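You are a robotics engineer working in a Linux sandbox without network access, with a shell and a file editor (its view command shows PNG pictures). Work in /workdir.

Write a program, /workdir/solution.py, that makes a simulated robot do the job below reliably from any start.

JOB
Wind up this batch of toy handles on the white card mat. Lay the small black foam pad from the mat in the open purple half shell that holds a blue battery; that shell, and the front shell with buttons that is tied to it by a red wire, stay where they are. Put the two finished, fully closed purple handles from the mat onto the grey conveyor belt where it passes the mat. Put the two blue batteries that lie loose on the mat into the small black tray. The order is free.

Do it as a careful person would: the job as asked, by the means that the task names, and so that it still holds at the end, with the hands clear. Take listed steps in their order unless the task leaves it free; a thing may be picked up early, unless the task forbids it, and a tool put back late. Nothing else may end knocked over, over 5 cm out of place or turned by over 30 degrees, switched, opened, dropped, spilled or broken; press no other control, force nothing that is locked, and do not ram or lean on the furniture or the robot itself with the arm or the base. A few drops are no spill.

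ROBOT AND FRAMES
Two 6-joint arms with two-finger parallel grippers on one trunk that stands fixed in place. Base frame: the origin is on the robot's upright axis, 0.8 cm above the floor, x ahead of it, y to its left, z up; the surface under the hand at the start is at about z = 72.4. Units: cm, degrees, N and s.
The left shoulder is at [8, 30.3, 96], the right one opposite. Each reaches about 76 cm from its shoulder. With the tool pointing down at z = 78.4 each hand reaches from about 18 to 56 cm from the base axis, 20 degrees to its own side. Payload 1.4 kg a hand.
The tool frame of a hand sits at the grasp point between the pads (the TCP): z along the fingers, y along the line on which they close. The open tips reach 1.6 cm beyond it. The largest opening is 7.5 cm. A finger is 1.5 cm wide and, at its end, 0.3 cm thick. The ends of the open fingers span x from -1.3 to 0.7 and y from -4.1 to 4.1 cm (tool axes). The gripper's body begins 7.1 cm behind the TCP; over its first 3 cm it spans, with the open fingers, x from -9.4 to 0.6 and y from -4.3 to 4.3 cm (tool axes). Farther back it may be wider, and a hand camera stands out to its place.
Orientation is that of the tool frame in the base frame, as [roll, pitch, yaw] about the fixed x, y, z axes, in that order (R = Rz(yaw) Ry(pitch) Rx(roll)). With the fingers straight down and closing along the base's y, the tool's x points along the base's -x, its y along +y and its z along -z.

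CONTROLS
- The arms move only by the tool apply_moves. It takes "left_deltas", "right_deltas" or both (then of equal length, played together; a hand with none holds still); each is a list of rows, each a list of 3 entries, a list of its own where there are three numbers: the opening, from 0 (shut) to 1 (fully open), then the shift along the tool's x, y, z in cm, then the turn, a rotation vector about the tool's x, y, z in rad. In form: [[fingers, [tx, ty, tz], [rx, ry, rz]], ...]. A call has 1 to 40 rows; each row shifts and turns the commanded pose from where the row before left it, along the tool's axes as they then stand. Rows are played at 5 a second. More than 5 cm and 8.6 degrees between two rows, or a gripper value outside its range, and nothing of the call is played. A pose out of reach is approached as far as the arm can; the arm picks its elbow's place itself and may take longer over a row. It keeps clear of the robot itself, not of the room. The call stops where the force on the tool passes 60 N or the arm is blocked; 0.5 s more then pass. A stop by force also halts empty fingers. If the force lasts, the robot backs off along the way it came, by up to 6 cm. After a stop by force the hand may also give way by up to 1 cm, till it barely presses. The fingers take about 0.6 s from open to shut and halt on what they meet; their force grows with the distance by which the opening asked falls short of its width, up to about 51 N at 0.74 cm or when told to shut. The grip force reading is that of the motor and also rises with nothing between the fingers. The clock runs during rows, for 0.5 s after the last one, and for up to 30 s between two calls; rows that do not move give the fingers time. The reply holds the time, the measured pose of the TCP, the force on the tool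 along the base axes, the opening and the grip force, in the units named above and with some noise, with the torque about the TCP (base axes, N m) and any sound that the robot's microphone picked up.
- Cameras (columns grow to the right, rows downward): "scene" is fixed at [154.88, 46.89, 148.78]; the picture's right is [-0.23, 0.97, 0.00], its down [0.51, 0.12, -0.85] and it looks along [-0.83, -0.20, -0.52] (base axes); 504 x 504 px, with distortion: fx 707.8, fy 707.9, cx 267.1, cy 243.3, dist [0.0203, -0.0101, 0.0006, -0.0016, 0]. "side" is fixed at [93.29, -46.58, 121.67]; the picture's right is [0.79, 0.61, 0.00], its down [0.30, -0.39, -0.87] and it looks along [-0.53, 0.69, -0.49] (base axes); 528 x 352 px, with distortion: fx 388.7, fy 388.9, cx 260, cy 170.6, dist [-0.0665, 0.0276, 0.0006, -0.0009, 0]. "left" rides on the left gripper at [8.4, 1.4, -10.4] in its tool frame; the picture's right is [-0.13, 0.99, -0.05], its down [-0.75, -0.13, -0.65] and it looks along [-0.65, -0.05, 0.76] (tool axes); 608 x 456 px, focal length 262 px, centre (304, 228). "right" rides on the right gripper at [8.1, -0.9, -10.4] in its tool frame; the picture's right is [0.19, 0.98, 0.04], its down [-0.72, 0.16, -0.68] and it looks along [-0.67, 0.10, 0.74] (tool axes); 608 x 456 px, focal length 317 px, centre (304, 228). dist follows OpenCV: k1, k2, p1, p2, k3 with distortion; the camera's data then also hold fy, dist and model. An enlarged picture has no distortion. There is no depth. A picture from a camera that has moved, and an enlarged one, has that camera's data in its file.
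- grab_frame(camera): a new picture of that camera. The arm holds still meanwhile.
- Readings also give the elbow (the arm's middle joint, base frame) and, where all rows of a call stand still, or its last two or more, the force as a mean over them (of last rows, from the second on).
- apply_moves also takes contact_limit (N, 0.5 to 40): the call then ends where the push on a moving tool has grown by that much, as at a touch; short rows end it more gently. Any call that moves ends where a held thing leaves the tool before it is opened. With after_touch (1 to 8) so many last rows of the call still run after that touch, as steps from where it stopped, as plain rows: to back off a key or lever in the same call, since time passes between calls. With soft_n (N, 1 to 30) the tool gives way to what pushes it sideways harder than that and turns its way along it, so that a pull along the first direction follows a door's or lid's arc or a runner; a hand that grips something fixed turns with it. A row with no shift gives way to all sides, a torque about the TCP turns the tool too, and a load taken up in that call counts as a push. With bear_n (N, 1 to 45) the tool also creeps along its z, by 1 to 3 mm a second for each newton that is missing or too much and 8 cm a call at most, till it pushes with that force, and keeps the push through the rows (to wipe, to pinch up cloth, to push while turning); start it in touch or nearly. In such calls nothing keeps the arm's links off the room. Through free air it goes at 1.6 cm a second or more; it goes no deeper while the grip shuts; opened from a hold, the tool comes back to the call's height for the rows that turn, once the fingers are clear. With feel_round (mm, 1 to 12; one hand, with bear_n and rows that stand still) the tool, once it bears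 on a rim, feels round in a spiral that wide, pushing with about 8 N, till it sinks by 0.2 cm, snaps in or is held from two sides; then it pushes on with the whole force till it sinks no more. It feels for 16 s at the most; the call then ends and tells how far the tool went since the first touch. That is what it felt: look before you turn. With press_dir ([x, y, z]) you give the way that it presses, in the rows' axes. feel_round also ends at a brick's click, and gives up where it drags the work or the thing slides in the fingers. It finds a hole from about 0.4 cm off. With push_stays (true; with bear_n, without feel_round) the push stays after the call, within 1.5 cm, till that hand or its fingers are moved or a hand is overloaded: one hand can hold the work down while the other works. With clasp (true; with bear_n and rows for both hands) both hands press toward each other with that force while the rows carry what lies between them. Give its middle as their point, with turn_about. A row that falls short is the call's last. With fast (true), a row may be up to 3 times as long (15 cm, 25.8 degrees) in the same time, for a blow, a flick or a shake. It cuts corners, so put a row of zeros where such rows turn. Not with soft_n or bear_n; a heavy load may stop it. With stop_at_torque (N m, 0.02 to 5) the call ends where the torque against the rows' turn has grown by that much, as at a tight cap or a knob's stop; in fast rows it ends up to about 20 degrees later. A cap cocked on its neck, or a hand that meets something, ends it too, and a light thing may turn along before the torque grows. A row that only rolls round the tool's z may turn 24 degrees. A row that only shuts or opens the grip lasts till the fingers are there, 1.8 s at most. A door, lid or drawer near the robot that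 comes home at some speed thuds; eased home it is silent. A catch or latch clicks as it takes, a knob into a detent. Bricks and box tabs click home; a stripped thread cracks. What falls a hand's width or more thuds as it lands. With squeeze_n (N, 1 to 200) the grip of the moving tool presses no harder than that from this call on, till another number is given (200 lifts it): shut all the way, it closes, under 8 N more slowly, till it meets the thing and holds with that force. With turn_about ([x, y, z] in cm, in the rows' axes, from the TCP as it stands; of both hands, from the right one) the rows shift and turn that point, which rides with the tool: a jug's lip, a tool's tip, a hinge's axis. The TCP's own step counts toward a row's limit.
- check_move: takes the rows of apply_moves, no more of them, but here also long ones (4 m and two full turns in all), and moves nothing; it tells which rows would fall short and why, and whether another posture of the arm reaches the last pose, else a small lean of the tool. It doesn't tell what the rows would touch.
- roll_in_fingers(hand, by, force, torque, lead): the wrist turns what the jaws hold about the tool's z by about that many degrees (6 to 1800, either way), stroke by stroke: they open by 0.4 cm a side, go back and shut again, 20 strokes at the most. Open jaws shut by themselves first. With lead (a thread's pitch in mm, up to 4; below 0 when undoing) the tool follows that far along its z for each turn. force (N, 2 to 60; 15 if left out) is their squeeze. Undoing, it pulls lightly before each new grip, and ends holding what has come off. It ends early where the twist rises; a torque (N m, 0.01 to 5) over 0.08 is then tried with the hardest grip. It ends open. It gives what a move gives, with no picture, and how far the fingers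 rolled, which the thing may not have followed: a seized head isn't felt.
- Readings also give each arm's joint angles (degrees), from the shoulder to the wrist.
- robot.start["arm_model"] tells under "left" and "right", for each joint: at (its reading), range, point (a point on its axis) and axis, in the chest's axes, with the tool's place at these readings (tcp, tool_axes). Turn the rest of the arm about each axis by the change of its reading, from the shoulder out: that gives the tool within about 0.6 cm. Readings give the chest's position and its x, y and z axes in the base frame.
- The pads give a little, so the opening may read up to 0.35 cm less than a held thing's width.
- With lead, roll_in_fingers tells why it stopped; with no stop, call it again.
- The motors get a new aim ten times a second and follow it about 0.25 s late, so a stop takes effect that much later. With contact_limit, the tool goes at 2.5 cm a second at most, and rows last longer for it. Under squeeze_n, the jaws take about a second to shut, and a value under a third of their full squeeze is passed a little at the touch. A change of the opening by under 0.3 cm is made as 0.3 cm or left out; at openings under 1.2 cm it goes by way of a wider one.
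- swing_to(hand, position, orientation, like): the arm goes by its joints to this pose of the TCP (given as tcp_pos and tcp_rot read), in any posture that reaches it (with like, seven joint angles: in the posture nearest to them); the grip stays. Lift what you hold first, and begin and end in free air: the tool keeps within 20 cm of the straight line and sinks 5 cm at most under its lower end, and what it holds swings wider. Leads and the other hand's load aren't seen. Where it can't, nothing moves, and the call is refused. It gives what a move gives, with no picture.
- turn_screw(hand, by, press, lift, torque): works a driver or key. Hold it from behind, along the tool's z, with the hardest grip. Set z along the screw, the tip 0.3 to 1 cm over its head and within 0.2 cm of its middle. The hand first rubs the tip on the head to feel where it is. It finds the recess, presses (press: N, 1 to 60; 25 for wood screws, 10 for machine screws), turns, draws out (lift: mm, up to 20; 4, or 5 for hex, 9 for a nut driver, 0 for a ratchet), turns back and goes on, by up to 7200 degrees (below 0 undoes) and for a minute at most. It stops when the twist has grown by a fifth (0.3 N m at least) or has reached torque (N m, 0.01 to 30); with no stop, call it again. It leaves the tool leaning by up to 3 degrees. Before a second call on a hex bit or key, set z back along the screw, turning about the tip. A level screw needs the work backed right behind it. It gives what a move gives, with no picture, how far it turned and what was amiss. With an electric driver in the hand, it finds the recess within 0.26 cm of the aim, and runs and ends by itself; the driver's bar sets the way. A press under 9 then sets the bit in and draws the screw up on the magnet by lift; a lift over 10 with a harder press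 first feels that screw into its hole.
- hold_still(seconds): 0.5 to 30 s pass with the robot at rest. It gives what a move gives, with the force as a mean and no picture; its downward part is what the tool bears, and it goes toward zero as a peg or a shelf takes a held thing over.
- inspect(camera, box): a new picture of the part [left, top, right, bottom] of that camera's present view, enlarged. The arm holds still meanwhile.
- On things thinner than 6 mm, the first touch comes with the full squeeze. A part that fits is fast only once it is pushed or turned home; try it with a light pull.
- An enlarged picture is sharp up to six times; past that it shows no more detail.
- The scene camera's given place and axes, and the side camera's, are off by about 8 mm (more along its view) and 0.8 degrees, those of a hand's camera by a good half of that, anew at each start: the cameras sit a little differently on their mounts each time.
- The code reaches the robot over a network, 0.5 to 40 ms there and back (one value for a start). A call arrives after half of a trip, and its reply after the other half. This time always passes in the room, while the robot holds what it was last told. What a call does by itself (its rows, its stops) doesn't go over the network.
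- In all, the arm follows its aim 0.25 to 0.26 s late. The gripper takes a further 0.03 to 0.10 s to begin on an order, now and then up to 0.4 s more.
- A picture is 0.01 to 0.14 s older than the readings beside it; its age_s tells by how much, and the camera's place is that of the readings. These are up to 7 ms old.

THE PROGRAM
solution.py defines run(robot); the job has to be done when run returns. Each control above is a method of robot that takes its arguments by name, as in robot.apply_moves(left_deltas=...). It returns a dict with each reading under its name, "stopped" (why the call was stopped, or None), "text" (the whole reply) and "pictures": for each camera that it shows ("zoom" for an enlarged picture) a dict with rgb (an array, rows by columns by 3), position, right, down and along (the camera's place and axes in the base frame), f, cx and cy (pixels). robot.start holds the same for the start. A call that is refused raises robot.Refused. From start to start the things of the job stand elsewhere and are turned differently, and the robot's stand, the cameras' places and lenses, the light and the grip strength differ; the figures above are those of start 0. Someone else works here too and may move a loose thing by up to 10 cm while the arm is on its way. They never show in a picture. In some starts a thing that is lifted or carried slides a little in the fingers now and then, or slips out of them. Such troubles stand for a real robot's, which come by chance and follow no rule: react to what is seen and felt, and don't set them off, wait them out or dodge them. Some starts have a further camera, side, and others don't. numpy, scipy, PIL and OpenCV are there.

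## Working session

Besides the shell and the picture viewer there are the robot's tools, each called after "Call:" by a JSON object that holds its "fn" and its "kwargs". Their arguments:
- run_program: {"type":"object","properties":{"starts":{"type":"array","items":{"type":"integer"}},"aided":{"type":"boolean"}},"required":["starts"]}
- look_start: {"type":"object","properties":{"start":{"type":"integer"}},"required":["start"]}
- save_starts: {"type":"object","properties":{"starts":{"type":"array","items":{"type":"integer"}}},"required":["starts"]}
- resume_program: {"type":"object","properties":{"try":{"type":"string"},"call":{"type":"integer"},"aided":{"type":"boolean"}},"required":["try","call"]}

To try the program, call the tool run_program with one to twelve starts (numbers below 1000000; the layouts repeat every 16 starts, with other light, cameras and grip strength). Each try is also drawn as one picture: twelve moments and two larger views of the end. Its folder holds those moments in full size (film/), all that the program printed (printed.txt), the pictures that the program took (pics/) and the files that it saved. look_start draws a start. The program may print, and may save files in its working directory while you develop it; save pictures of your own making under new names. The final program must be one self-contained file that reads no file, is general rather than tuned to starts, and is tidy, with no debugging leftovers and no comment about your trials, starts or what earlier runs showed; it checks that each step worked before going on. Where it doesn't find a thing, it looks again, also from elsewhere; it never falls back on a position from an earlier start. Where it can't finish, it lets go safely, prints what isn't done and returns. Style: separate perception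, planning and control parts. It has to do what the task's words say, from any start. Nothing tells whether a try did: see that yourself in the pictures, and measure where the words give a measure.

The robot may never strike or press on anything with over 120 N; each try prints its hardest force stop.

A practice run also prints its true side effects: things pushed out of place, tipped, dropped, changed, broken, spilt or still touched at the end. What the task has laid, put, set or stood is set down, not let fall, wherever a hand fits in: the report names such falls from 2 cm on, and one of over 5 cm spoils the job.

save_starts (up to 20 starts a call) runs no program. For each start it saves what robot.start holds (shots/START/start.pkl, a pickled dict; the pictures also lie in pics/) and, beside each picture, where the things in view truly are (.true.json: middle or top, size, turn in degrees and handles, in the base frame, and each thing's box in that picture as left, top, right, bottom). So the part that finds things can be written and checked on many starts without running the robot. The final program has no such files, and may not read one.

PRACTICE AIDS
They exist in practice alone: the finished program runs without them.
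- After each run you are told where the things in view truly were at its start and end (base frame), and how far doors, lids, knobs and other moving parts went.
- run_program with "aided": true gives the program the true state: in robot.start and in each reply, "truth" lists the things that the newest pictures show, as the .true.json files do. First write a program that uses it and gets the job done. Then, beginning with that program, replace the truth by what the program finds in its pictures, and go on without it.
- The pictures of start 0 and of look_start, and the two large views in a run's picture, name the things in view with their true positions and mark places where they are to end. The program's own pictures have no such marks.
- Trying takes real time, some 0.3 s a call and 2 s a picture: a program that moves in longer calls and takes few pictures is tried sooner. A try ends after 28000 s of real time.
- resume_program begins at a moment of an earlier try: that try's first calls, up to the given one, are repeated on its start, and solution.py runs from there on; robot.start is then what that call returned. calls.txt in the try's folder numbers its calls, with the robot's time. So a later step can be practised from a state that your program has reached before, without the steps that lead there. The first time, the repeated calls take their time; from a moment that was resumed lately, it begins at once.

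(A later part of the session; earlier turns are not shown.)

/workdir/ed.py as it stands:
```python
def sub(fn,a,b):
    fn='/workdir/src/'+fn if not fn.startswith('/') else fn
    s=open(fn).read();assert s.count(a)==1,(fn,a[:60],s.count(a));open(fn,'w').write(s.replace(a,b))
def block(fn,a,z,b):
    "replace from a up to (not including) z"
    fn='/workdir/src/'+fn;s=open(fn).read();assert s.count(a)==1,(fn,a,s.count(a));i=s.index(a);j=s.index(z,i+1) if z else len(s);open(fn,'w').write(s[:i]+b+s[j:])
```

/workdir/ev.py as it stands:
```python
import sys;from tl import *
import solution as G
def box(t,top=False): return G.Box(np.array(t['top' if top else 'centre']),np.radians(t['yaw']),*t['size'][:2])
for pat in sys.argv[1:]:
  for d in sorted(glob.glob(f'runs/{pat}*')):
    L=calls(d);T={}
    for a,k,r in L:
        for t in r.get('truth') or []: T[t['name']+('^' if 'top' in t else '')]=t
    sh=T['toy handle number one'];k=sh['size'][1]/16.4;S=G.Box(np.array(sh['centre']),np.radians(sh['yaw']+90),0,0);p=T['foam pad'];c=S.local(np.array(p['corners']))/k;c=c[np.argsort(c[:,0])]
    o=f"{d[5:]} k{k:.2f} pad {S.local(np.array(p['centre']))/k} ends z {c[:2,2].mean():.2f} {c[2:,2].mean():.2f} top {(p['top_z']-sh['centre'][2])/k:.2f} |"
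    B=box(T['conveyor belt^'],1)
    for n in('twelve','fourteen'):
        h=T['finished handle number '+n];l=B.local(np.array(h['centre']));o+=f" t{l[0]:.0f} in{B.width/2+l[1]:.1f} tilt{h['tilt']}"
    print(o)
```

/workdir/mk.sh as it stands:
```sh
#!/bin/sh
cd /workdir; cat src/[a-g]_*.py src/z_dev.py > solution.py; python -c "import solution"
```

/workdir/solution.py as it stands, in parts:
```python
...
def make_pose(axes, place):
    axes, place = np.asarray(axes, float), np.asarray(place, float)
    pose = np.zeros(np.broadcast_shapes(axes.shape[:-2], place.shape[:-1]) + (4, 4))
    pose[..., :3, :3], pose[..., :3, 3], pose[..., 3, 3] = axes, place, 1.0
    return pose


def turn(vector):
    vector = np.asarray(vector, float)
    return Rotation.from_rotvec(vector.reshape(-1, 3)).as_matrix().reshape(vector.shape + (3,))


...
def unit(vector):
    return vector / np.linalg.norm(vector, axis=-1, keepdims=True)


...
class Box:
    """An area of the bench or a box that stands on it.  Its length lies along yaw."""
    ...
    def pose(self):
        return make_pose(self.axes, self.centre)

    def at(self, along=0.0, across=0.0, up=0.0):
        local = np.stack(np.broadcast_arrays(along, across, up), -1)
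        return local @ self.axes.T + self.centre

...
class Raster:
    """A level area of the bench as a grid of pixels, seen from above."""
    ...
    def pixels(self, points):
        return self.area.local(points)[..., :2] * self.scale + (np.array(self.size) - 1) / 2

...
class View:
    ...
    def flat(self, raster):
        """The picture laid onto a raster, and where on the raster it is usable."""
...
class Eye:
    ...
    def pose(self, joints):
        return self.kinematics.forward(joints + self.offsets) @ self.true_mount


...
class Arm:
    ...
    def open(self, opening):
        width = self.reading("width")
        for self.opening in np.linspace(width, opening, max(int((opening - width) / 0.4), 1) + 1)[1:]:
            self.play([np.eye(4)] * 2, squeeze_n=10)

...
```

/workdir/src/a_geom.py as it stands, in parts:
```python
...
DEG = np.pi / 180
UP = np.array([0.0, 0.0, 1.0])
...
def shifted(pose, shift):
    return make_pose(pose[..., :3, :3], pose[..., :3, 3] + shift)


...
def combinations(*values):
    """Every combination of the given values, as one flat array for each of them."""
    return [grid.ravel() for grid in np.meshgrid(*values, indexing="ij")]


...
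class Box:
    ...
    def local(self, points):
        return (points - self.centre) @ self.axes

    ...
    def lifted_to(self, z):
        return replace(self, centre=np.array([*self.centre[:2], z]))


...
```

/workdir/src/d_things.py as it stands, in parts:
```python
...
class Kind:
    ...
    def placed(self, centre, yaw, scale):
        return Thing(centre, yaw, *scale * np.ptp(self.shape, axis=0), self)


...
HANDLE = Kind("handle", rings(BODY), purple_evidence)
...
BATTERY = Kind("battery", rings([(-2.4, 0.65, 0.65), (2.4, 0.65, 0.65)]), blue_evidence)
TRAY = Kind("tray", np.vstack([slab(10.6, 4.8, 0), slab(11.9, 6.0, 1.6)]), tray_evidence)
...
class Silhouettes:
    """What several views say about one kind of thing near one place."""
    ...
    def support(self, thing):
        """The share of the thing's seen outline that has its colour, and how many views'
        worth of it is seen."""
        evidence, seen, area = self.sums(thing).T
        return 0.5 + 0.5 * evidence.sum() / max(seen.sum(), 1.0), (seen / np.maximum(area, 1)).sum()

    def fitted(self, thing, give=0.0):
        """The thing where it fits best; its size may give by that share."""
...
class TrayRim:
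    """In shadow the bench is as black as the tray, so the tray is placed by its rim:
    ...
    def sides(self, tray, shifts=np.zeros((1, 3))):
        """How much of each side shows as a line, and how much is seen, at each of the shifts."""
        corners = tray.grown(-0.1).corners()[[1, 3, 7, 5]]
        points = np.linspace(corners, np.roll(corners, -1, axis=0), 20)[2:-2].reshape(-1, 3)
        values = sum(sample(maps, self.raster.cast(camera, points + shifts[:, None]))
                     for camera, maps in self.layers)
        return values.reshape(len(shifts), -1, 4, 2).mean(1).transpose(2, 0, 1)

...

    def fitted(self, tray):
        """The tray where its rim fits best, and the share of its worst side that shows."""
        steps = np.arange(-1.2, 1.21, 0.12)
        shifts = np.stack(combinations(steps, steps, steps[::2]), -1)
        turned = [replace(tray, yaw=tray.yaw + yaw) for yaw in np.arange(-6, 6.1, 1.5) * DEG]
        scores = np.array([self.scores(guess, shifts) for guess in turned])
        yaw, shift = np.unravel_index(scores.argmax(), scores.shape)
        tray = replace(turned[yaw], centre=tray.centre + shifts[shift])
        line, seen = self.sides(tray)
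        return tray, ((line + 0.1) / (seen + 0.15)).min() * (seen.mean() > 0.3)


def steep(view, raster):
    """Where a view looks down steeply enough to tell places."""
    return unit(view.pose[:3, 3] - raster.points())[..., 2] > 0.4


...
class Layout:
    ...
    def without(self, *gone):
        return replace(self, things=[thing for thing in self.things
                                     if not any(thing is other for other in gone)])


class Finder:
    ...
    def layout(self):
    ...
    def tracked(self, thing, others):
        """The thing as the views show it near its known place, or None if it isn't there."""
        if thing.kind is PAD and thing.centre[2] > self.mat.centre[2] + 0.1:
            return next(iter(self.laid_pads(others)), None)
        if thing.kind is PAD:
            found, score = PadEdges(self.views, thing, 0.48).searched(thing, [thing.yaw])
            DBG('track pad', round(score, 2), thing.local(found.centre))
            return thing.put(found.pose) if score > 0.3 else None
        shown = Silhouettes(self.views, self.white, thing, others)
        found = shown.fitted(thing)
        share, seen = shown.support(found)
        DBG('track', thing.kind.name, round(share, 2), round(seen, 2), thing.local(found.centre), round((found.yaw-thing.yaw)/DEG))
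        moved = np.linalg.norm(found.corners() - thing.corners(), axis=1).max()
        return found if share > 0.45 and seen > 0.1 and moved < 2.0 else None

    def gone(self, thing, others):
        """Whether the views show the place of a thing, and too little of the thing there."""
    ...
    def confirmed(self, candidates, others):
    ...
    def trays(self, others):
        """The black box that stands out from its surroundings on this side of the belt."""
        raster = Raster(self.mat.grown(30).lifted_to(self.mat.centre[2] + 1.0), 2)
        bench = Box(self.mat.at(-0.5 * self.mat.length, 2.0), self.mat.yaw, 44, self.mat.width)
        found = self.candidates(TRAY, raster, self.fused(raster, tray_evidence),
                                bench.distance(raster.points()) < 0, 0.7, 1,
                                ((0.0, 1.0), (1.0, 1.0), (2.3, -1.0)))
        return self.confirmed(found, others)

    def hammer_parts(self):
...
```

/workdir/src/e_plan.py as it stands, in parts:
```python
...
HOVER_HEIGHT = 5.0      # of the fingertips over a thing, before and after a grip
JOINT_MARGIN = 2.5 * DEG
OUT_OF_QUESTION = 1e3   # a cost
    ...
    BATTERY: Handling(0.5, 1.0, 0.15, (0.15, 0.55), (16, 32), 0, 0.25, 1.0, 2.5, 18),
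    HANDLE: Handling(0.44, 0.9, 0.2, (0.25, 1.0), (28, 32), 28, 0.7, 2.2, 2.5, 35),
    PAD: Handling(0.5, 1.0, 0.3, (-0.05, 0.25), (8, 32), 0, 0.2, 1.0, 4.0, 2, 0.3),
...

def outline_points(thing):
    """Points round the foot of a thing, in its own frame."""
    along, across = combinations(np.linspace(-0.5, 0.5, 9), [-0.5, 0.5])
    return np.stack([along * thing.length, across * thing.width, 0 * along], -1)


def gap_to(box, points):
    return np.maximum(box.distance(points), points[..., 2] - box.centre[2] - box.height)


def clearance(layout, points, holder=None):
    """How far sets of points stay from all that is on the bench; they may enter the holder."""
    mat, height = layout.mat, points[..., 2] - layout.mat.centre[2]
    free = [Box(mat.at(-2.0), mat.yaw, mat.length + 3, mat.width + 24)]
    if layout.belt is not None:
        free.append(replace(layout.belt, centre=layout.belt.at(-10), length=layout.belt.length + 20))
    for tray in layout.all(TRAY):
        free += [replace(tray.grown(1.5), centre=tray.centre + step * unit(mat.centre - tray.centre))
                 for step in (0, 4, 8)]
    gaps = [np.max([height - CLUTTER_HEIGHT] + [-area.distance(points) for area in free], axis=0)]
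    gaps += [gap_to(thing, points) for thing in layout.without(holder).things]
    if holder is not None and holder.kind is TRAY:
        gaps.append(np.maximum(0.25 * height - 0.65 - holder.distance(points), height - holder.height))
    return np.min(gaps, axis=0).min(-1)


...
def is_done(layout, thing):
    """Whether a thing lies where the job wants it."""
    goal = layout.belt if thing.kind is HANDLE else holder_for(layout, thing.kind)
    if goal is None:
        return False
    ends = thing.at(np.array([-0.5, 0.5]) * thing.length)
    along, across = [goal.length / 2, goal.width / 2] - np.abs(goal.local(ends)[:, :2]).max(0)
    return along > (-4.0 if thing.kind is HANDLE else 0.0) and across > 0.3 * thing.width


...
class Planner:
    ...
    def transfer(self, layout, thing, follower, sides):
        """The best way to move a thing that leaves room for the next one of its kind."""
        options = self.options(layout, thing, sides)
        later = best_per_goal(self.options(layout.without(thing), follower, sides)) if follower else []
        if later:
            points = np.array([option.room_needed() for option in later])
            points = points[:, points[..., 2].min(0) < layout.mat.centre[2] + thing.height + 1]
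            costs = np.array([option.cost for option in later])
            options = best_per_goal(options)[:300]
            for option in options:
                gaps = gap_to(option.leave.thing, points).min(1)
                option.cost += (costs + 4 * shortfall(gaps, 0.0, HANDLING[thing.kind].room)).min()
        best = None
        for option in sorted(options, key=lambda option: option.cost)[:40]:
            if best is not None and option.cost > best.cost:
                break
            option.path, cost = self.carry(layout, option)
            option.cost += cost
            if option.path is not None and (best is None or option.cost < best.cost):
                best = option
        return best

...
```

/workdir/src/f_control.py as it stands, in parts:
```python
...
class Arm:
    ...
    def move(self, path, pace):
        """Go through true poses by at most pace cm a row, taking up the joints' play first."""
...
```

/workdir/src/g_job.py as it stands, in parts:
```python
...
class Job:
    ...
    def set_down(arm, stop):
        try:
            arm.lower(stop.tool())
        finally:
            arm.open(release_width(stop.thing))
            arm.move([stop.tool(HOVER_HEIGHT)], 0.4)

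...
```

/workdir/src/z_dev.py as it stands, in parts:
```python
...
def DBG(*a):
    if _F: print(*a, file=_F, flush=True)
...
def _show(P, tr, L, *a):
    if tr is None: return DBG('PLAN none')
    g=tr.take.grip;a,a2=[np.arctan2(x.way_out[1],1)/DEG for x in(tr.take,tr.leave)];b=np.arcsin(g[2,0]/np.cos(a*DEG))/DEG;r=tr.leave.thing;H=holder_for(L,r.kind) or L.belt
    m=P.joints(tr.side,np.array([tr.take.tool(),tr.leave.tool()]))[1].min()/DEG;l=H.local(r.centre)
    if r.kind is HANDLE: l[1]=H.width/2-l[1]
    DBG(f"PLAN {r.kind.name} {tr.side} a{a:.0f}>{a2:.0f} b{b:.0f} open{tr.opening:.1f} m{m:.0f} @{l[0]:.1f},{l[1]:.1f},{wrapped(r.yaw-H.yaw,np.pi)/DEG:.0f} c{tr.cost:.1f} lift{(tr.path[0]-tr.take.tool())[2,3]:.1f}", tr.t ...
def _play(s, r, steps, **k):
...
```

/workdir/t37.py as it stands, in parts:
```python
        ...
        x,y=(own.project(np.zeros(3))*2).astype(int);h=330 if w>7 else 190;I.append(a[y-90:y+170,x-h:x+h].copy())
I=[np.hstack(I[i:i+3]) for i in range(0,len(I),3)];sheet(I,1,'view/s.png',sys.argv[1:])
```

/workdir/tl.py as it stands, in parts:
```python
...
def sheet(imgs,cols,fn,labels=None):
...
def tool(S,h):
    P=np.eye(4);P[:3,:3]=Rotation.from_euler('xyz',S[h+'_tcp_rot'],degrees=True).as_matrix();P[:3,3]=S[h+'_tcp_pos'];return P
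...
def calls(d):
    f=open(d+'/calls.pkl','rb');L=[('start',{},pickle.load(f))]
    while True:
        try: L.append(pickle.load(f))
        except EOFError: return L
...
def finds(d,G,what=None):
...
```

```bash
cd /workdir && export OMP_NUM_THREADS=1 OPENBLAS_NUM_THREADS=1; sed -n 170,178p runs/017_start28/dbg.txt | cut -c1-140; sed -n 152,160p runs/017_start28/calls.txt | cut -c1-150; python - <<'E'
from tl import *
import solution as G
L=calls('runs/017_start28')
n=157
for n in range(154,160):
    a,k,r=L[n]
    if a=='apply_moves' and len(k['left_deltas'])>10:
        P=tool(L[n-1][2],'left');C=P.copy();y=P[:3,1]*np.sign(P[2,1]);y[2]=0;y=G.unit(y)
        for o,t,w in k['left_deltas']:
            C=C@G.make_pose(G.turn(w),t);d=(C-P)[:3,3];print('%.2f/%.2f'%(d@y,d[2]),end=' ')
        print(n)
        rows=[[round(o,4),np.round(t,4).tolist(),np.round(w,5).tolist()] for o,t,w in k['left_deltas']]
        open('exp.py','w').write(f'''import numpy as np
ROWS={[[float(a),b,c] for a,b,c in rows]}
Y=np.array({y.tolist()})
def run(robot):
    r=robot.start;p0=np.array(r['left_tcp_pos'])
    for row in ROWS[:12]:
        r=robot.apply_moves(left_deltas=[row]);d=np.array(r['left_tcp_pos'])-p0
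        h=min((t for t in r['truth'] if t['name'].startswith('finished') and 'button' not in t['name'] and 'centre' in t),key=lambda t:np.linalg.norm(t['centre']-p0))
        print('%.2f/%.2f thing %.1f %d'%(d@Y,d[2],(h['centre']-p0)@Y,h['tilt']))
''')
E
cp exp.py solution.py
```

```text
  #150 sight 0 slack [ 0.  0.  0.  0. -0.  0.]
  #151 l p0.4 [68.89 16.53 86.  ] err [-0.13 -0.08 -0.47] Fz -0.3 w 3.69 pl 0.75 sag 0.53
  #152 l p0.4 [68.86 16.54 85.17] err [-0.14 -0.04 -0.18] Fz -0.3 w 3.69 pl 0.75 sag 0.62
  #153 l p0.4 [68.84 16.56 84.34] err [ 0.03 -0.07  0.32] Fz 2.2 w 3.69 pl 0.76 sag 0.45
  #154 l p0.4 [68.84 16.56 84.34] err [ 0.12 -0.14  0.33] Fz 1.7 w 3.69 pl 0.76 sag 0.29
  #157 open 4.92 4.87
  #158 l p0.4 [65.95 16.48 89.34] err [ 0.2   0.23 -0.25] Fz -1.4 w 4.88 pl 0.76 sag 0.41
  #159 sight 0 slack [ 0.  0.  0. -0. -0. -0.]
track handle -0.0 0.62 [-2.17  2.39  0.  ] 14
152 278.7 s apply_moves
153 280.2 s apply_moves
154 281.6 s apply_moves
155 283.5 s apply_moves
156 284.5 s apply_moves
157 286.6 s apply_moves
158 290.9 s apply_moves
159 290.9 s inspect
160 294.6 s apply_moves
0.04/0.18 0.12/0.54 0.19/0.90 0.04/1.22 -0.19/1.53 -0.42/1.83 -0.64/2.13 -0.87/2.44 -1.10/2.74 -1.33/3.04 -1.56/3.35 -1.79/3.65 -2.02/3.96 -2.24/4.26 -2.47/4.56 -2.70/4.87 -2.93/5.17 -3.05/5.32 -3.05/5.32 158
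```

Call:
{"fn": "resume_program", "kwargs": {"try": "017_start28", "call": 157, "aided": true}}

```text
start 28: the program ran to its end; ended at 295 s after 12 calls; force stops 0; side effects: the hand isn't clear of finished; picture: runs/018_start28/film.png
truly, at the start (base frame, cm): foam pad middle [47.8, 37.8, 82.9]; toy handle number one middle [44.6, 24.5, 83.1], turned -79.0 degrees; finished handle number twelve middle [58.0, 15.0, 84.1], turned 171.0 degrees; conveyor belt top [78.4, 24.4, 82.0], turned -88.0 degrees; finished handle number fourteen middle [30.3, 16.1, 84.1], turned 3.0 degrees; spare battery middle [40.0, 2.8, 83.0], turned -103.0 degrees; small parts tray top [47.0, -6.5, 82.3], turned -85.0 degrees; spare battery middle [42.8, 12.1, 83.0], turned -97.0 degrees; finished handle number fourteen power button middle [30.2, 18.4, 86.2], slid to -0.0 (shut 0.0, open 0.1); finished handle number fourteen mode button middle [30.3, 16.8, 86.1], slid to -0.0 (shut 0.0, open 0.1); finished handle number fourteen plus button middle [30.3, 15.4, 86.0], slid to -0.0 (shut 0.0, open 0.1); flat strip of tape middle [26.6, 29.8, 82.3], turned -56.0 degrees; crumpled wad of tape middle [29.4, 0.3, 82.4], turned -13.0 degrees; finished handle number fourteen minus button middle [30.4, 13.9, 85.8], slid to -0.0 (shut 0.0, open 0.1); crumpled wad of tape middle [33.3, 0.1, 82.4], turned -126.0 degrees; toy handle number one minus button middle [42.4, 19.6, 84.5], slid to -0.0 (shut 0.0, open 0.1)
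truly, at the end (base frame, cm): foam pad middle [47.8, 37.8, 82.9]; toy handle number one middle [44.6, 24.5, 83.1], turned -79.0 degrees; finished handle number twelve middle [69.3, 36.4, 83.8], turned -177.0 degrees; conveyor belt top [78.4, 24.4, 82.0], turned -88.0 degrees; finished handle number fourteen middle [70.3, 16.2, 83.9], turned 2.0 degrees; spare battery middle [50.8, -8.1, 83.9], turned -78.0 degrees; small parts tray top [46.9, -6.7, 82.3], turned -86.0 degrees; spare battery middle [47.5, -6.7, 83.1], turned 99.0 degrees; finished handle number fourteen mode button middle [70.8, 16.9, 85.7], slid to -0.0 (shut 0.0, open 0.1); finished handle number fourteen plus button middle [70.9, 15.5, 85.6], slid to -0.0 (shut 0.0, open 0.1); finished handle number fourteen power button middle [70.8, 18.5, 85.9], slid to -0.0 (shut 0.0, open 0.1); finished handle number fourteen minus button middle [70.9, 14.1, 85.5], slid to -0.0 (shut 0.0, open 0.1); finished handle number twelve power button middle [69.4, 34.1, 85.9], slid to -0.0 (shut 0.0, open 0.1); finished handle number twelve mode button middle [69.3, 35.7, 85.8], slid to -0.0 (shut 0.0, open 0.1); finished handle number twelve plus button middle [69.3, 37.1, 85.7], slid to -0.0 (shut 0.0, open 0.1); toy handle number one power button middle [46.8, 20.2, 84.7], slid to -0.0 (shut 0.0, open 0.1)
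truly, parts that move: finished handle number fourteen power button slides from 0 (shut) to 1 (open) mm: -0 at the start, -0 to -0 on the way, -0 at the end; finished handle number fourteen mode button slides from 0 (shut) to 1 (open) mm: -0 at the start, -0 to -0 on the way, -0 at the end; finished handle number fourteen plus button slides from 0 (shut) to 1 (open) mm: -0 at the start, -0 to -0 on the way, -0 at the end; finished handle number fourteen minus button slides from 0 (shut) to 1 (open) mm: -0 at the start, -0 to -0 on the way, -0 at the end; toy handle number one minus button slides from 0 (shut) to 1 (open) mm: -0 at the start, -0 to -0 on the way, -0 at the end; start button slides from 0 (shut) to 4 (open) mm: -0 at the start, -0 to -0 on the way, -0 at the end; speed dial turns from -90 (shut) to 90 (open) degrees: 0 at the start, 0 to 0 on the way, 0 at the end; toy handle number one plus button slides from 0 (shut) to 1 (open) mm: -0 at the start, -0 to -0 on the way, -0 at the end
0.04/0.01 thing 1.0 15
-0.04/0.01 thing 1.0 15
0.11/0.32 thing 1.0 15
-0.09/0.08 thing 1.0 15
-0.41/0.15 thing 0.9 14
-0.79/0.54 thing 0.9 13
-0.92/0.75 thing 0.9 12
-1.17/1.21 thing 1.1 18
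-1.37/1.43 thing 1.1 18
-1.60/1.74 thing 1.1 18
-1.79/2.03 thing 1.1 18
-1.86/2.32 thing 1.1 18
```

```bash
cd /workdir && export OMP_NUM_THREADS=1 OPENBLAS_NUM_THREADS=1; python - <<'E'
from ed import *
block('d_things.py','''    def fitted(self, tray):
        """The tray where''','def steep(view','''    def fitted(self, tray):
        """The tray where its rim fits best, and how well that shows on all sides, up to 1."""
        steps = np.arange(-1.2, 1.21, 0.12)
        shifts = np.stack(combinations(steps, steps, steps[::2]), -1)
        turned = [replace(tray, yaw=tray.yaw + yaw) for yaw in np.arange(-6, 6.1, 1.5) * DEG]
        scores = np.array([self.scores(guess, shifts) for guess in turned])
        yaw, shift = np.unravel_index(scores.argmax(), scores.shape)
        found = replace(turned[yaw], centre=tray.centre + shifts[shift])
        line, seen = self.sides(found)
        share = min(line.sum() / max(seen.sum(), 1.0), 2 * ((line + 0.1) / (seen + 0.15)).min())
        return found.lifted_to(tray.centre[2]), share


''')
sub('d_things.py','''        shown = Silhouettes(self.views, self.white, thing, others)
        found = shown.fitted(thing)
        share, seen = shown.support(found)
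''','''        shown = Silhouettes(self.views, self.white, thing, others)
        if thing.kind is TRAY:
            found, share = TrayRim(self.views, thing).fitted(thing)
            DBG('track tray', round(share, 2), round(shown.support(found)[0], 2), thing.local(found.centre))
            return found if share > 0.52 and shown.support(found)[0] > 0.7 else None
        found = shown.fitted(thing)
        share, seen = shown.support(found)
''')
sub('d_things.py','''        return self.confirmed(found, others)
''','''        trays = [TRAY.placed(tray.centre, tray.yaw, self.scale) for tray in self.confirmed(found, others)]
        return [TrayRim(self.views, tray).fitted(tray)[0] for tray in trays]
''')
sub('e_plan.py','(28, 32), 28, 0.7, 2.2','(28, 32), 28, 1.1, 2.2')
sub('e_plan.py','''    gaps += [gap_to(thing, points) for thing in layout.without(holder).things]
''','''    gaps += [gap_to(thing, points) + YIELD * (thing.kind is BATTERY and is_done(layout, thing))
             for thing in layout.without(holder).things]
''')
sub('e_plan.py','''                gaps = gap_to(option.leave.thing, points).min(1)
''','''                gaps = gap_to(option.leave.thing, points).min(1) + YIELD * (thing.kind is BATTERY)
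''')
sub('e_plan.py','''JOINT_MARGIN =''','''YIELD = 0.45            # how far a battery in the tray may be rolled aside by the next one
JOINT_MARGIN =''')
sub('e_plan.py','(-4.0 if thing.kind is HANDLE else 0.0) and across > 0.3 * thing.width','(-4.0 if thing.kind is HANDLE else 0.3) and across > 0.5 * thing.width')
sub('g_job.py','''            arm.move([stop.tool(HOVER_HEIGHT)], 0.4)''','''            arm.move([shifted(stop.tool(0.6), 1.2 * UP), stop.tool(HOVER_HEIGHT)], 0.4)''')
E
./mk.sh; cat t15.py; (python t15.py 0 1 2 3 4 5 6 7 > view/a.txt & python t15.py 8 9 10 11 12 13 14 15 > view/b.txt; wait); cat view/a.txt view/b.txt | cut -c1-260
```

```text
from tl import *
import sys,time,types
for f in ('a_geom','b_view','c_calib','d_things','e_plan','layouts'): exec(open(f'src/{f}.py').read())
def truelayout(s):
    c,y,k=truemat(s);L=LAY[s%16];mat=Box(c,y,49.3*k,32.2*k)
    if mat.pose[:2,1]@c[:2]>0: mat.yaw+=np.pi
    b=Box(np.array(L['belt'][0]),mat.yaw-2*DEG,mat.length,0.7*mat.width);b.centre=b.at(b.local(c)[0],L['belt'][2][1]/2+1.2-b.width/2)
    K={'pad':PAD,'shell':OPEN_SHELL,'handle':HANDLE,'batt':BATTERY,'tray':TRAY}
    T=[K[n].placed(np.array([*p[:2],c[2]]),yaw*DEG,k) for n,p,yaw in L['items']]
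    T.append(FRONT_SHELL.placed(T[1].at(-1*k,-4.2*k),T[1].yaw-4*DEG,k))
    T+=[HAMMER_HEAD.placed(mat.at(17.2*k,-17*k),mat.yaw,k),HAMMER_SHAFT.placed(mat.at(18.5*k,-4*k),mat.yaw+np.pi/2,k)]
    return Layout(mat,b,T)
def planner(s):
    st,_=load(s)
    return Planner({h:Eye(Kinematics(st['arm_model'][h],np.array(st['chest position'])),np.eye(4)) for h in('left','right')})
def show(P,L,tr):
    g=tr.take.grip;a,a2=[np.arctan2(x.way_out[1],1)/DEG for x in(tr.take,tr.leave)];b=np.arcsin(g[2,0]/np.cos(a*DEG))/DEG;r=tr.leave.thing;H=holder_for(L,r.kind) or L.belt
    m=P.joints(tr.side,np.array([tr.take.tool(),tr.leave.tool()]))[1].min()/DEG;l=H.local(r.centre)
    if r.kind is HANDLE: l[1]=H.width/2-l[1]
    lift=tr.path[0,2,3]-tr.take.tool()[2,3];p=tr.path[:,:2,3];bow=np.linalg.norm(p[15]-(p[0]+p[-1])/2)
    return f"{r.kind.name[0]}{tr.side[0]} a{a:.0f}"+(f">{a2:.0f}" if abs(a-a2)>1 else '')+f" b{b:.0f}"+(' TIGHT' if tr.opening-waist(r)<1.5 else '')+f" m{m:.0f} @{l[0]:.0f},{l[1]:.1f},{wrapped(r.yaw-H.yaw,np.pi)/DEG:.0f} l{lift:.1f}"+(f"~{bow:.0f}" if bow>1 else "")
if __name__=='__main__':
  for s in map(int,sys.argv[1:]):
    L=truelayout(s);P=planner(s);o=[];t=time.time()
    for kind in(BATTERY,HANDLE,PAD):
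        Q=sorted(L.all(kind),key=lambda t:L.mat.local(t.centre)[1])
        for i,th in enumerate(Q):
            tr=P.transfer(L,th,Q[1] if len(Q)>1 and i==0 else None,['left','right'])
            if tr is None: o.append('NONE');continue
            o.append(show(P,L,tr));L=L.without(th);L.things.append(tr.leave.thing)
    print(s,f't{time.time()-t:.0f}',' | '.join(o),flush=True)
0 t13 bl a0 b-8 m33 @-2,-0.0,24 l3.0~2 | bl a0 b-8 m30 @2,-0.5,12 l3.0 | hl a8 b-24 m8 @10,10.0,-40 l2.5 | hl a12 b0 m7 @-8,6.8,0 l3.0 | fl a-0 b0 m27 @-4,0.0,0 l4.0
1 t13 br a-0 b0 m27 @-2,0.0,24 l3.0 | br a-0 b-8 m30 @2,-0.0,24 l3.0 | hl a-12>-19 b0 m10 @12,11.8,15 l2.5 | hl a-12 b0 m7 @-0,6.8,0 l3.0 | fl a-0 b0 m16 @-4,0.0,0 l4.0
2 t12 br a-0 b-8 m21 @-2,-0.5,-12 l3.0 | br a0 b-8 m29 @2,-0.0,-24 l3.0 | hl a24>38 b-8 m7 @4,7.6,-15 l2.5 | hr a20>34 b-8 m8 @-15,6.9,0 l3.5 | fl a0 b0 m16 @-5,-0.0,-0 l4.0
3 t12 bl a-0 b0 m13 @-2,-0.0,24 l3.0 | br a-0 b-8 m27 @2,0.0,24 l3.0 | hl a12 b8 m7 @-15,6.7,-0 l2.5 | hl a8 b0 m7 @4,6.7,-0 l3.0 | fl a-0 b0 m19 @-4,-0.0,0 l4.0
4 t11 bl a-0 b-16 m14 @-2,-0.5,-12 l3.0 | bl a0 b-8 m15 @2,0.5,-12 l3.0 | hl a24>38 b0 m11 @7,7.0,0 l2.5~2 | hl a20>34 b0 m7 @-16,7.0,0 l3.5 | fl a0 b0 m17 @-5,-0.0,-0 l4.0
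5 t13 br a-0 b-8 m23 @-2,0.0,24 l3.0 | br a0 b0 m34 @2,-0.0,24 l3.0 | hl a16>23 b-16 m6 @-14,6.7,0 l2.5 | hl a20 b0 m11 @6,8.8,-15 l3.0 | fl a-0 b0 m16 @-4,-0.0,0 l4.0
6 t11 br a-8 b-16 m13 @2,-0.0,24 l3.0 | br a0 b-8 m18 @-2,0.0,24 l3.0 | hr a20>41 b0 m6 @-17,6.9,0 l2.5 | hl a16>30 b-16 m9 @4,6.9,0 l3.5 | fl a0 b0 m23 @-5,-0.0,0 l4.0
7 t11 bl a4 b-24 m12 @-2,-0.0,24 l3.0~9 | bl a-0 b-16 m19 @2,0.0,24 l3.0 | hl a20>34 b0 m7 @9,9.3,-15 l2.5 | hl a-16>-30 b0 m6 @-13,5.4,0 l2.5~9 | fl a-0 b0 m26 @-5,0.0,0 l4.0
8 t13 bl a-0 b-16 m13 @2,0.5,-12 l3.0 | bl a-0 b-16 m17 @-2,-0.5,-12 l3.5 | hl a-16>-30 b-16 m8 @-15,7.0,-0 l2.5 | hl a-16>-23 b8 m8 @7,9.3,-15 l3.5 | fl a-0 b0 m22 @-5,0.0,0 l4.0
9 t13 br a-8 b0 m12 @-2,0.0,24 l3.0 | br a-0 b-16 m17 @2,-0.0,24 l3.0 | hl a-20>-34 b0 m6 @11,10.0,0 l2.5 | hl a16>30 b16 m8 @-13,7.0,0 l3.5 | fl a-0 b0 m26 @-5,-0.0,0 l4.0
10 t12 br a0 b-8 m25 @2,-0.0,24 l3.0 | bl a0 b0 m14 @-2,0.0,24 l3.0 | hl a-8 b8 m6 @-14,6.7,0 l2.5 | hl a8 b0 m9 @6,8.8,-15 l3.0 | fl a-0 b0 m19 @-4,0.0,0 l4.0
11 t8 br a-8 b8 m3 @-2,0.0,24 l3.0 | br a0 b-16 m17 @2,0.0,24 l3.0 | hr a-24>-45 b-16 m5 @-18,7.8,15 l2.5 | hl a-24>-52 b-16 m8 @2,3.6,0 l4.0 | fl a4 b-24 m12 @-5,0.0,-0 l4.0
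12 t14 bl a8 b-16 m12 @-2,-0.0,-24 l3.0 | br a-0 b-16 m17 @2,-0.0,-24 l3.0 | hl a-16>-30 b16 m7 @11,9.3,-15 l2.5 | hl a20>27 b16 m8 @-13,5.4,0 l3.5 | fl a-0 b0 m26 @-5,0.0,0 l4.0
13 t16 br a-4 b-16 m9 @-1,-0.0,24 l3.0 | br a-0 b-16 m14 @-1,-0.0,24 l3.0 | hl a-24>-45 b0 m8 @-13,5.3,-0 l2.5 | hl a-20>-41 b0 m10 @9,9.2,-15 l4.0~4 | fl a-0 b0 m10 @-5,-0.0,0 l4.0
14 t11 bl a-4 b-24 m10 @-2,-0.0,-24 l3.0 | br a0 b-24 m14 @2,0.0,-24 l3.0 | hl a-24>-38 b0 m10 @7,7.0,0 l2.5 | hl a-24>-38 b16 m8 @-16,5.4,0 l3.5~3 | fl a-0 b0 m21 @-5,0.0,0 l4.0
15 t13 bl a4 b-8 m11 @-2,0.0,24 l3.0 | br a0 b-8 m17 @2,-0.0,24 l3.0 | hl a-16>-23 b8 m8 @-16,7.0,0 l2.5 | hl a16>23 b8 m9 @7,9.3,-15 l3.5 | fl a-0 b0 m28 @-5,0.0,0 l4.0
```

```bash
cd /workdir && export OMP_NUM_THREADS=1 OPENBLAS_NUM_THREADS=1; python - <<'E'
from ed import *
sub('e_plan.py','''    """Points round the foot of a thing, in its own frame."""
    along, across = combinations(np.linspace(-0.5, 0.5, 9), [-0.5, 0.5])''','''    """Points on the area that a thing covers, in its own frame."""
    along, across = combinations(np.linspace(-0.5, 0.5, 9), [-0.5, 0.0, 0.5])''')
sub('/workdir/t15.py','@{l[0]:.0f}','@{l[0]:.1f}')
E
sed -i 's/outline_points/footprint/g' src/e_plan.py; ./mk.sh; (python t15.py 13 0 > view/a.txt & python t15.py 11 8 > view/b.txt; wait); cat view/a.txt view/b.txt | cut -c1-100
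```

```text
13 t17 br a-4 b-24 m13 @2.9,-1.1,-0 l3.0 | br a-0 b-16 m15 @-1.7,0.0,24 l3.0 | hl a-24>-45 b0 m8 @-1
0 t12 bl a0 b-8 m33 @-2.1,-0.0,24 l3.0~2 | bl a0 b-8 m30 @2.1,-0.5,12 l3.0 | hl a8 b-24 m8 @9.9,10.0
11 t9 br a-8 b8 m3 @-2.4,0.0,24 l3.0 | br a0 b-16 m17 @2.4,0.0,24 l3.0 | hr a-24>-45 b-16 m5 @-18.0,
8 t14 bl a-0 b-16 m13 @2.3,0.5,-12 l3.0 | bl a-0 b-16 m17 @-2.3,-0.5,-12 l3.5 | hl a-16>-30 b-16 m8 
```

Call:
{"fn": "run_program", "kwargs": {"starts": [108], "aided": true}}

```text
start 108: the program ran to its end; ended at 284 s after 164 calls; force stops 0; side effects: none; picture: runs/019_start108/film.png
truly, at the start (base frame, cm): foam pad middle [47.8, 37.8, 82.9]; toy handle number one middle [44.6, 24.5, 83.1], turned -79.0 degrees; finished handle number twelve middle [58.0, 15.0, 84.1], turned 171.0 degrees; conveyor belt top [78.4, 24.4, 82.0], turned -88.0 degrees; finished handle number fourteen middle [30.3, 16.1, 84.1], turned 3.0 degrees; spare battery middle [40.0, 2.8, 83.0], turned -103.0 degrees; small parts tray top [47.0, -6.5, 82.3], turned -85.0 degrees; spare battery middle [42.8, 12.1, 83.0], turned -97.0 degrees; finished handle number fourteen power button middle [30.2, 18.4, 86.2], slid to -0.0 (shut 0.0, open 0.1); finished handle number fourteen mode button middle [30.3, 16.8, 86.1], slid to -0.0 (shut 0.0, open 0.1); finished handle number fourteen plus button middle [30.3, 15.4, 86.0], slid to -0.0 (shut 0.0, open 0.1); finished handle number fourteen minus button middle [30.4, 14.0, 85.8], slid to -0.0 (shut 0.0, open 0.1); crumpled wad of tape middle [29.4, 0.3, 82.4], turned -13.0 degrees; flat strip of tape middle [26.6, 29.8, 82.3], turned -56.0 degrees; crumpled wad of tape middle [33.3, 0.1, 82.4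], turned -126.0 degrees; toy handle number one minus button middle [42.4, 19.6, 84.5], slid to -0.0 (shut 0.0, open 0.1)
truly, at the end (base frame, cm): foam pad middle [40.0, 23.4, 84.1]; toy handle number one middle [44.5, 24.5, 83.1], turned -78.0 degrees; finished handle number twelve middle [71.4, 37.3, 83.9], turned 166.0 degrees; conveyor belt top [78.4, 24.4, 82.0], turned -88.0 degrees; finished handle number fourteen middle [70.3, 16.2, 83.9], turned 3.0 degrees; spare battery middle [49.3, -6.8, 83.1], turned -73.0 degrees; small parts tray top [47.0, -6.4, 82.3], turned -85.0 degrees; spare battery middle [44.6, -6.2, 83.1], turned -74.0 degrees; flat strip of tape middle [29.0, 53.0, 82.3], turned -103.0 degrees; start button middle [49.7, -46.5, 89.3], slid to -0.0 (shut 0.0, open 0.4); flat strip of tape middle [26.6, 29.8, 82.3], turned -56.0 degrees; stop button middle [49.9, -50.7, 89.3], slid to -0.0 (shut 0.0, open 0.4); spare back shell middle [42.8, -34.9, 83.1], turned 91.0 degrees; speed dial middle [50.2, -56.6, 89.9], turned to 0.0 degrees (shut -90.0, open 90.0); cracked back shell middle [45.5, -30.6, 83.1], turned -88.0 degrees; shell tray middle [44.2, -28.3, 84.5], turned -88.0 degrees
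truly, parts that move: finished handle number fourteen power button slides from 0 (shut) to 1 (open) mm: -0 at the start, -0 to -0 on the way, -0 at the end; finished handle number fourteen mode button slides from 0 (shut) to 1 (open) mm: -0 at the start, -0 to -0 on the way, -0 at the end; finished handle number fourteen plus button slides from 0 (shut) to 1 (open) mm: -0 at the start, -0 to -0 on the way, -0 at the end; finished handle number fourteen minus button slides from 0 (shut) to 1 (open) mm: -0 at the start, -0 to -0 on the way, -0 at the end; toy handle number one minus button slides from 0 (shut) to 1 (open) mm: -0 at the start, -0 to -0 on the way, -0 at the end; start button slides from 0 (shut) to 4 (open) mm: -0 at the start, -0 to -0 on the way, -0 at the end; stop button slides from 0 (shut) to 4 (open) mm: -0 at the start, -0 to -0 on the way, -0 at the end; speed dial turns from -90 (shut) to 90 (open) degrees: 0 at the start, 0 to 0 on the way, 0 at the end
```

```bash
cd /workdir && export OMP_NUM_THREADS=1 OPENBLAS_NUM_THREADS=1; python ev.py 012 013 014 016 019 2>&1 | cut -c1-110; ls runs/019_start108/film; cat > t39.py <<'E'
import sys;from tl import *
import solution as G
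I=[];N=[]
for d in sys.argv[1:]:
    R=list(finds('runs/'+d,G))
    for r in (R[0],R[-1]):
        sh=[t for t in r.things if t.kind is G.OPEN_SHELL][0];k=r.mat.width/G.MAT_WIDTH
        ra=G.Raster(G.Box(sh.at(up=1.1*k),sh.yaw,18*k,5*k),38/k)
        v=max(r.views,key=lambda v:G.unit(v.pose[:3,3]-sh.centre)[2]*v.flat(ra)[1].mean())
        a=u8(255*(v.flat(ra)[0]/255)**.55)
        for x in range(-8,9,2): cv2.putText(a,str(x),(int(ra.pixels(sh.at(x*k))[0])-6,185),0,.45,(255,0,0),1)
        I.append(a);N.append(d[4:])
sheet(I,2,'view/s.png',N)
E
python t39.py 019_start108 017_start51 017_start38 017_start26
```

```text
012_start0 k1.00 pad [-4.56 -0.02  0.9 ] ends z 0.75 1.10 top 1.60 | t-18 in5.4 tilt2 t1 in5.7 tilt2
012_start11 k1.15 pad [-3.75  0.13  0.87] ends z 1.18 0.52 top 2.01 | t-20 in11.8 tilt135 t11 in5.4 tilt16
013_start13 k1.10 pad [-4.91  0.08  1.09] ends z 1.05 1.05 top 1.55 | t-18 in5.9 tilt17 t6 in4.0 tilt4
013_start2 k1.10 pad [-4.95 -0.03  1.  ] ends z 0.64 1.32 top 1.55 | t8 in6.4 tilt3 t-20 in6.6 tilt14
013_start27 k1.15 pad [-4.8  -0.09  1.05] ends z 0.83 1.22 top 1.57 | t-18 in8.7 tilt135 t11 in5.0 tilt22
013_start4 k1.14 pad [-4.63 -0.14  0.96] ends z 0.88 0.96 top 1.75 | t-14 in9.7 tilt24 t7 in10.0 tilt135
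014_start17 k1.01 pad [-4.36  0.01  0.99] ends z 0.79 1.19 top 1.68 | t-19 in4.1 tilt2 t1 in5.7 tilt2
014_start21 k1.00 pad [-4.4  -0.05  1.  ] ends z 0.80 1.20 top 1.50 | t-19 in3.9 tilt2 t0 in6.2 tilt17
014_start22 k1.10 pad [-4.42 -0.18  1.  ] ends z 1.32 0.87 top 1.55 | t11 in6.8 tilt3 t10 in-31.7 tilt2
014_start23 k1.14 pad [-6.74  2.37  0.09] ends z 0.09 0.09 top 0.79 | t-22 in2.3 tilt135 t8 in4.1 tilt132
014_start24 k1.12 pad [-4.55 -0.02  1.08] ends z 1.25 0.85 top 1.61 | t-18 in5.7 tilt3 t5 in4.4 tilt16
014_start25 k1.13 pad [-4.1  -0.16  0.98] ends z 0.89 1.11 top 1.77 | t-21 in4.0 tilt3 t1 in10.6 tilt135
014_start30 k1.14 pad [-4.7  -0.    0.96] ends z 0.75 1.23 top 1.58 | t7 in4.6 tilt17 t-19 in3.7 tilt2
014_start35 k0.98 pad [ 5.76  9.48 -0.2 ] ends z -0.15 -0.41 top 0.31 | t-15 in1.2 tilt168 t5 in4.5 tilt33
016_start39 k1.14 pad [-6.11 -0.19  0.96] ends z 1.36 0.66 top 2.02 | t-15 in6.0 tilt17 t8 in6.1 tilt15
019_start108 k1.13 pad [-4.08 -0.12  0.88] ends z 1.68 0.18 top 2.29 | t-13 in8.3 tilt15 t8 in6.5 tilt20
00_0s.png
01_20s.png
02_52s.png
03_65s.png
04_82s.png
05_98s.png
06_118s.png
07_145s.png
08_182s.png
09_203s.png
10_241s.png
11_284s.png
```

View /workdir/view/s.png

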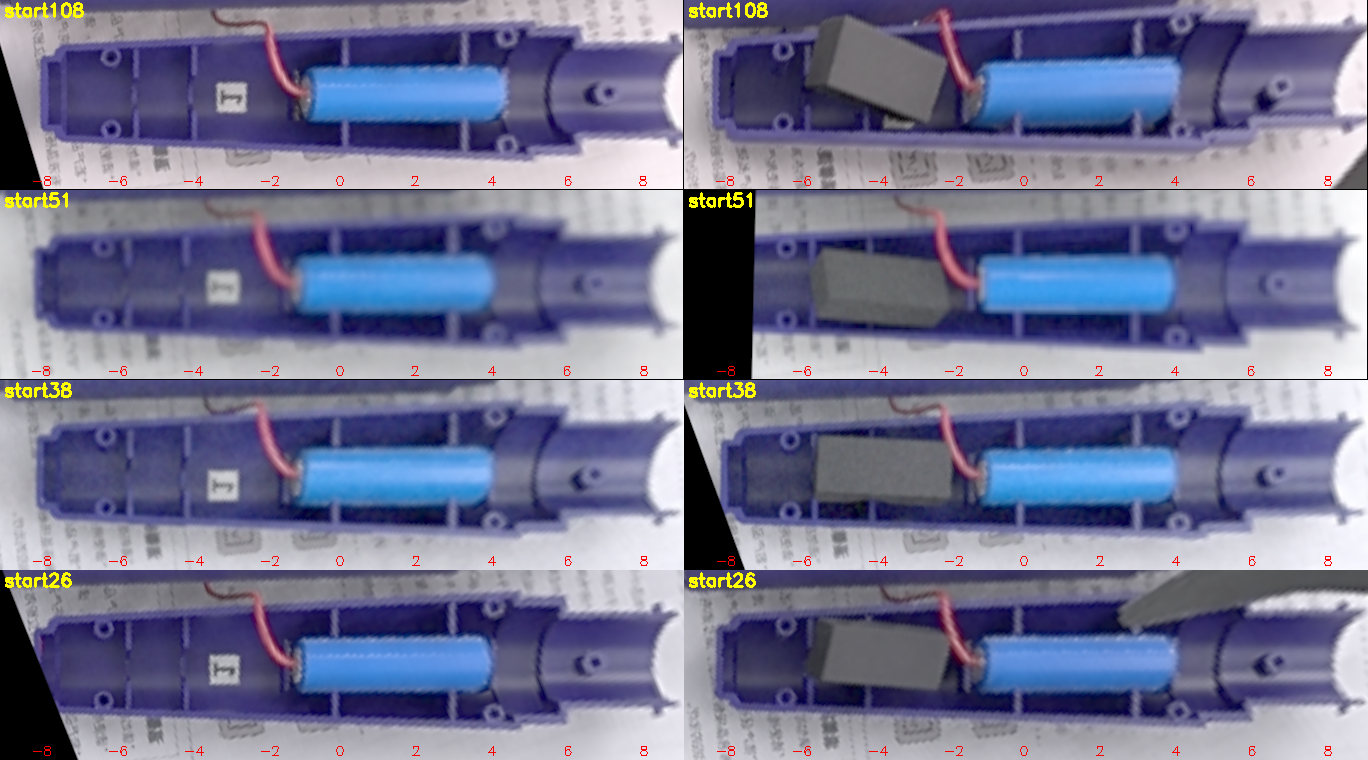

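```bash
cd /workdir && export OMP_NUM_THREADS=1 OPENBLAS_NUM_THREADS=1; for d in runs/01[34679]_*; do echo -n "${d:5} "; python ev.py ${d:5} 2>/dev/null | head -1 | cut -d'[' -f2 | cut -d']' -f1 | tr '\n' ' '; grep -h "track open\|track pad" $d/dbg.txt | head -3 | cut -c7- | tr '\n' ';' | sed 's/ 0\.  \]/]/g'; echo; done; python tk.py open 12 01[34679]_
```

```text
013_start13 -4.91  0.08  1.09 pad 0.7 [ 0.22 -0.09 ];pad 0.53 [0.1  0.06];open shell 0.8 0.37 [-0.41  0.01 ] 1;
013_start2 -4.95 -0.03  1.   pad 0.71 [ 0.13 -0.09 ];pad 0.63 [0.05 0.14];open shell 0.73 0.3 [-0.38  0.06 ] 2;
013_start27 -4.8  -0.09  1.05 pad 0.45 [-0.44  0.2  ];pad 0.41 [ 0.29 -0.27 ];open shell 0.89 0.38 [-0.14 -0.06 ] -1;
013_start4 -4.63 -0.14  0.96 pad 0.63 [-0.17  0.2  ];pad 0.71 [-0.04 -0.1  ];open shell 0.78 0.33 [0.2  0.11] 1;
014_start17 -4.36  0.01  0.99 pad 0.78 [-0.1  -0.07 ];pad 0.89 [0.12 0.12];open shell 0.81 0.26 [0.19 0.05] 1;
014_start21 -4.4  -0.05  1.   pad 0.86 [-0.08 -0.04 ];pad 0.7 [0.02 0.  ];open shell 0.98 0.24 [ 0.21 -0.09 ] -1;
014_start22 -4.42 -0.18  1.   pad 0.75 [ 0.15 -0.03 ];pad 0.57 [-0.15  0.15 ];open shell 0.81 0.38 [ 0.04 -0.07 ] -1;
014_start23 -6.74  2.37  0.09 pad 0.72 [0.05 0.01];pad 0.75 [-0.15  0.06 ];open shell 0.69 0.14 [ 1.24 -0.89 ] 2;
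014_start24 -4.55 -0.02  1.08 pad 0.88 [-0.05 -0.02 ];pad 0.7 [0.09 0.08];open shell 0.85 0.36 [-0.12 -0.02 ] 0;
014_start25 -4.1  -0.16  0.98 pad 0.9 [-0.11 -0.1  ];pad 0.85 [-0.06  0.06 ];open shell 0.95 0.28 [-0.06  0.06 ] 2;
014_start30 -4.7  -0.    0.96 pad 0.88 [-0.03 -0.08 ];pad 0.84 [-0.04  0.13 ];open shell 0.82 0.29 [ 0.01 -0.01 ] 0;
014_start35  5.76  9.48 -0.2  pad 0.0 [-0.17  0.66 ];pad 0.0 [-0.19  0.65 ];pad 0.0 [-0.19  0.65 ];
016_start39 -6.11 -0.19  0.96 pad 0.8 [-0.11 -0.07 ];pad 0.77 [-0.03  0.18 ];open shell 0.79 0.28 [0.2  0.03] -1;
017_start26 -4.11 -0.14  0.91 pad 0.9 [-0.04 -0.06 ];pad 0.76 [-0.06  0.02 ];open shell 0.87 0.28 [0.17 0.07] 1;
017_start28 -4.65  0.1   1.06 pad 0.84 [-0.08 -0.1  ];pad 0.69 [0.11 0.16];open shell 0.86 0.38 [-0.36 -0.   ] 1;
017_start31 -4.38 -0.1   0.97 pad 0.93 [-0.1  -0.11 ];pad 0.76 [-0.    0.14 ];open shell 0.84 0.35 [ 0.13 -0.22 ] -1;
017_start38 -4.02 -0.01  1.   pad 0.71 [ 0.09 -0.03 ];pad 0.67 [-0.04  0.04 ];open shell 0.89 0.29 [0.14 0.15] 2;
017_start46 -3.72 -0.07  0.88 pad 0.59 [ 0.07 -0.03 ];pad 0.84 [-0.04  0.07 ];open shell 0.78 0.28 [ 0.39 -0.28 ] -3;
017_start51 -3.99  0.15  0.92 pad 0.73 [-0.06 -0.01 ];pad 0.78 [0.01 0.12];open shell 0.95 0.25 [0.   0.01] 0;
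019_start108 -4.08 -0.12  0.88 pad 0.86 [-0.1  -0.04 ];pad 0.86 [0.07 0.05];open shell 0.91 0.24 [ 0.18 -0.04 ] 0;
[0.69 0.73 0.77 0.78 0.79 0.8  0.81 0.81 0.82 0.84 0.85 0.86 0.87 0.89 0.89 0.91 0.95 0.95 0.98]
```

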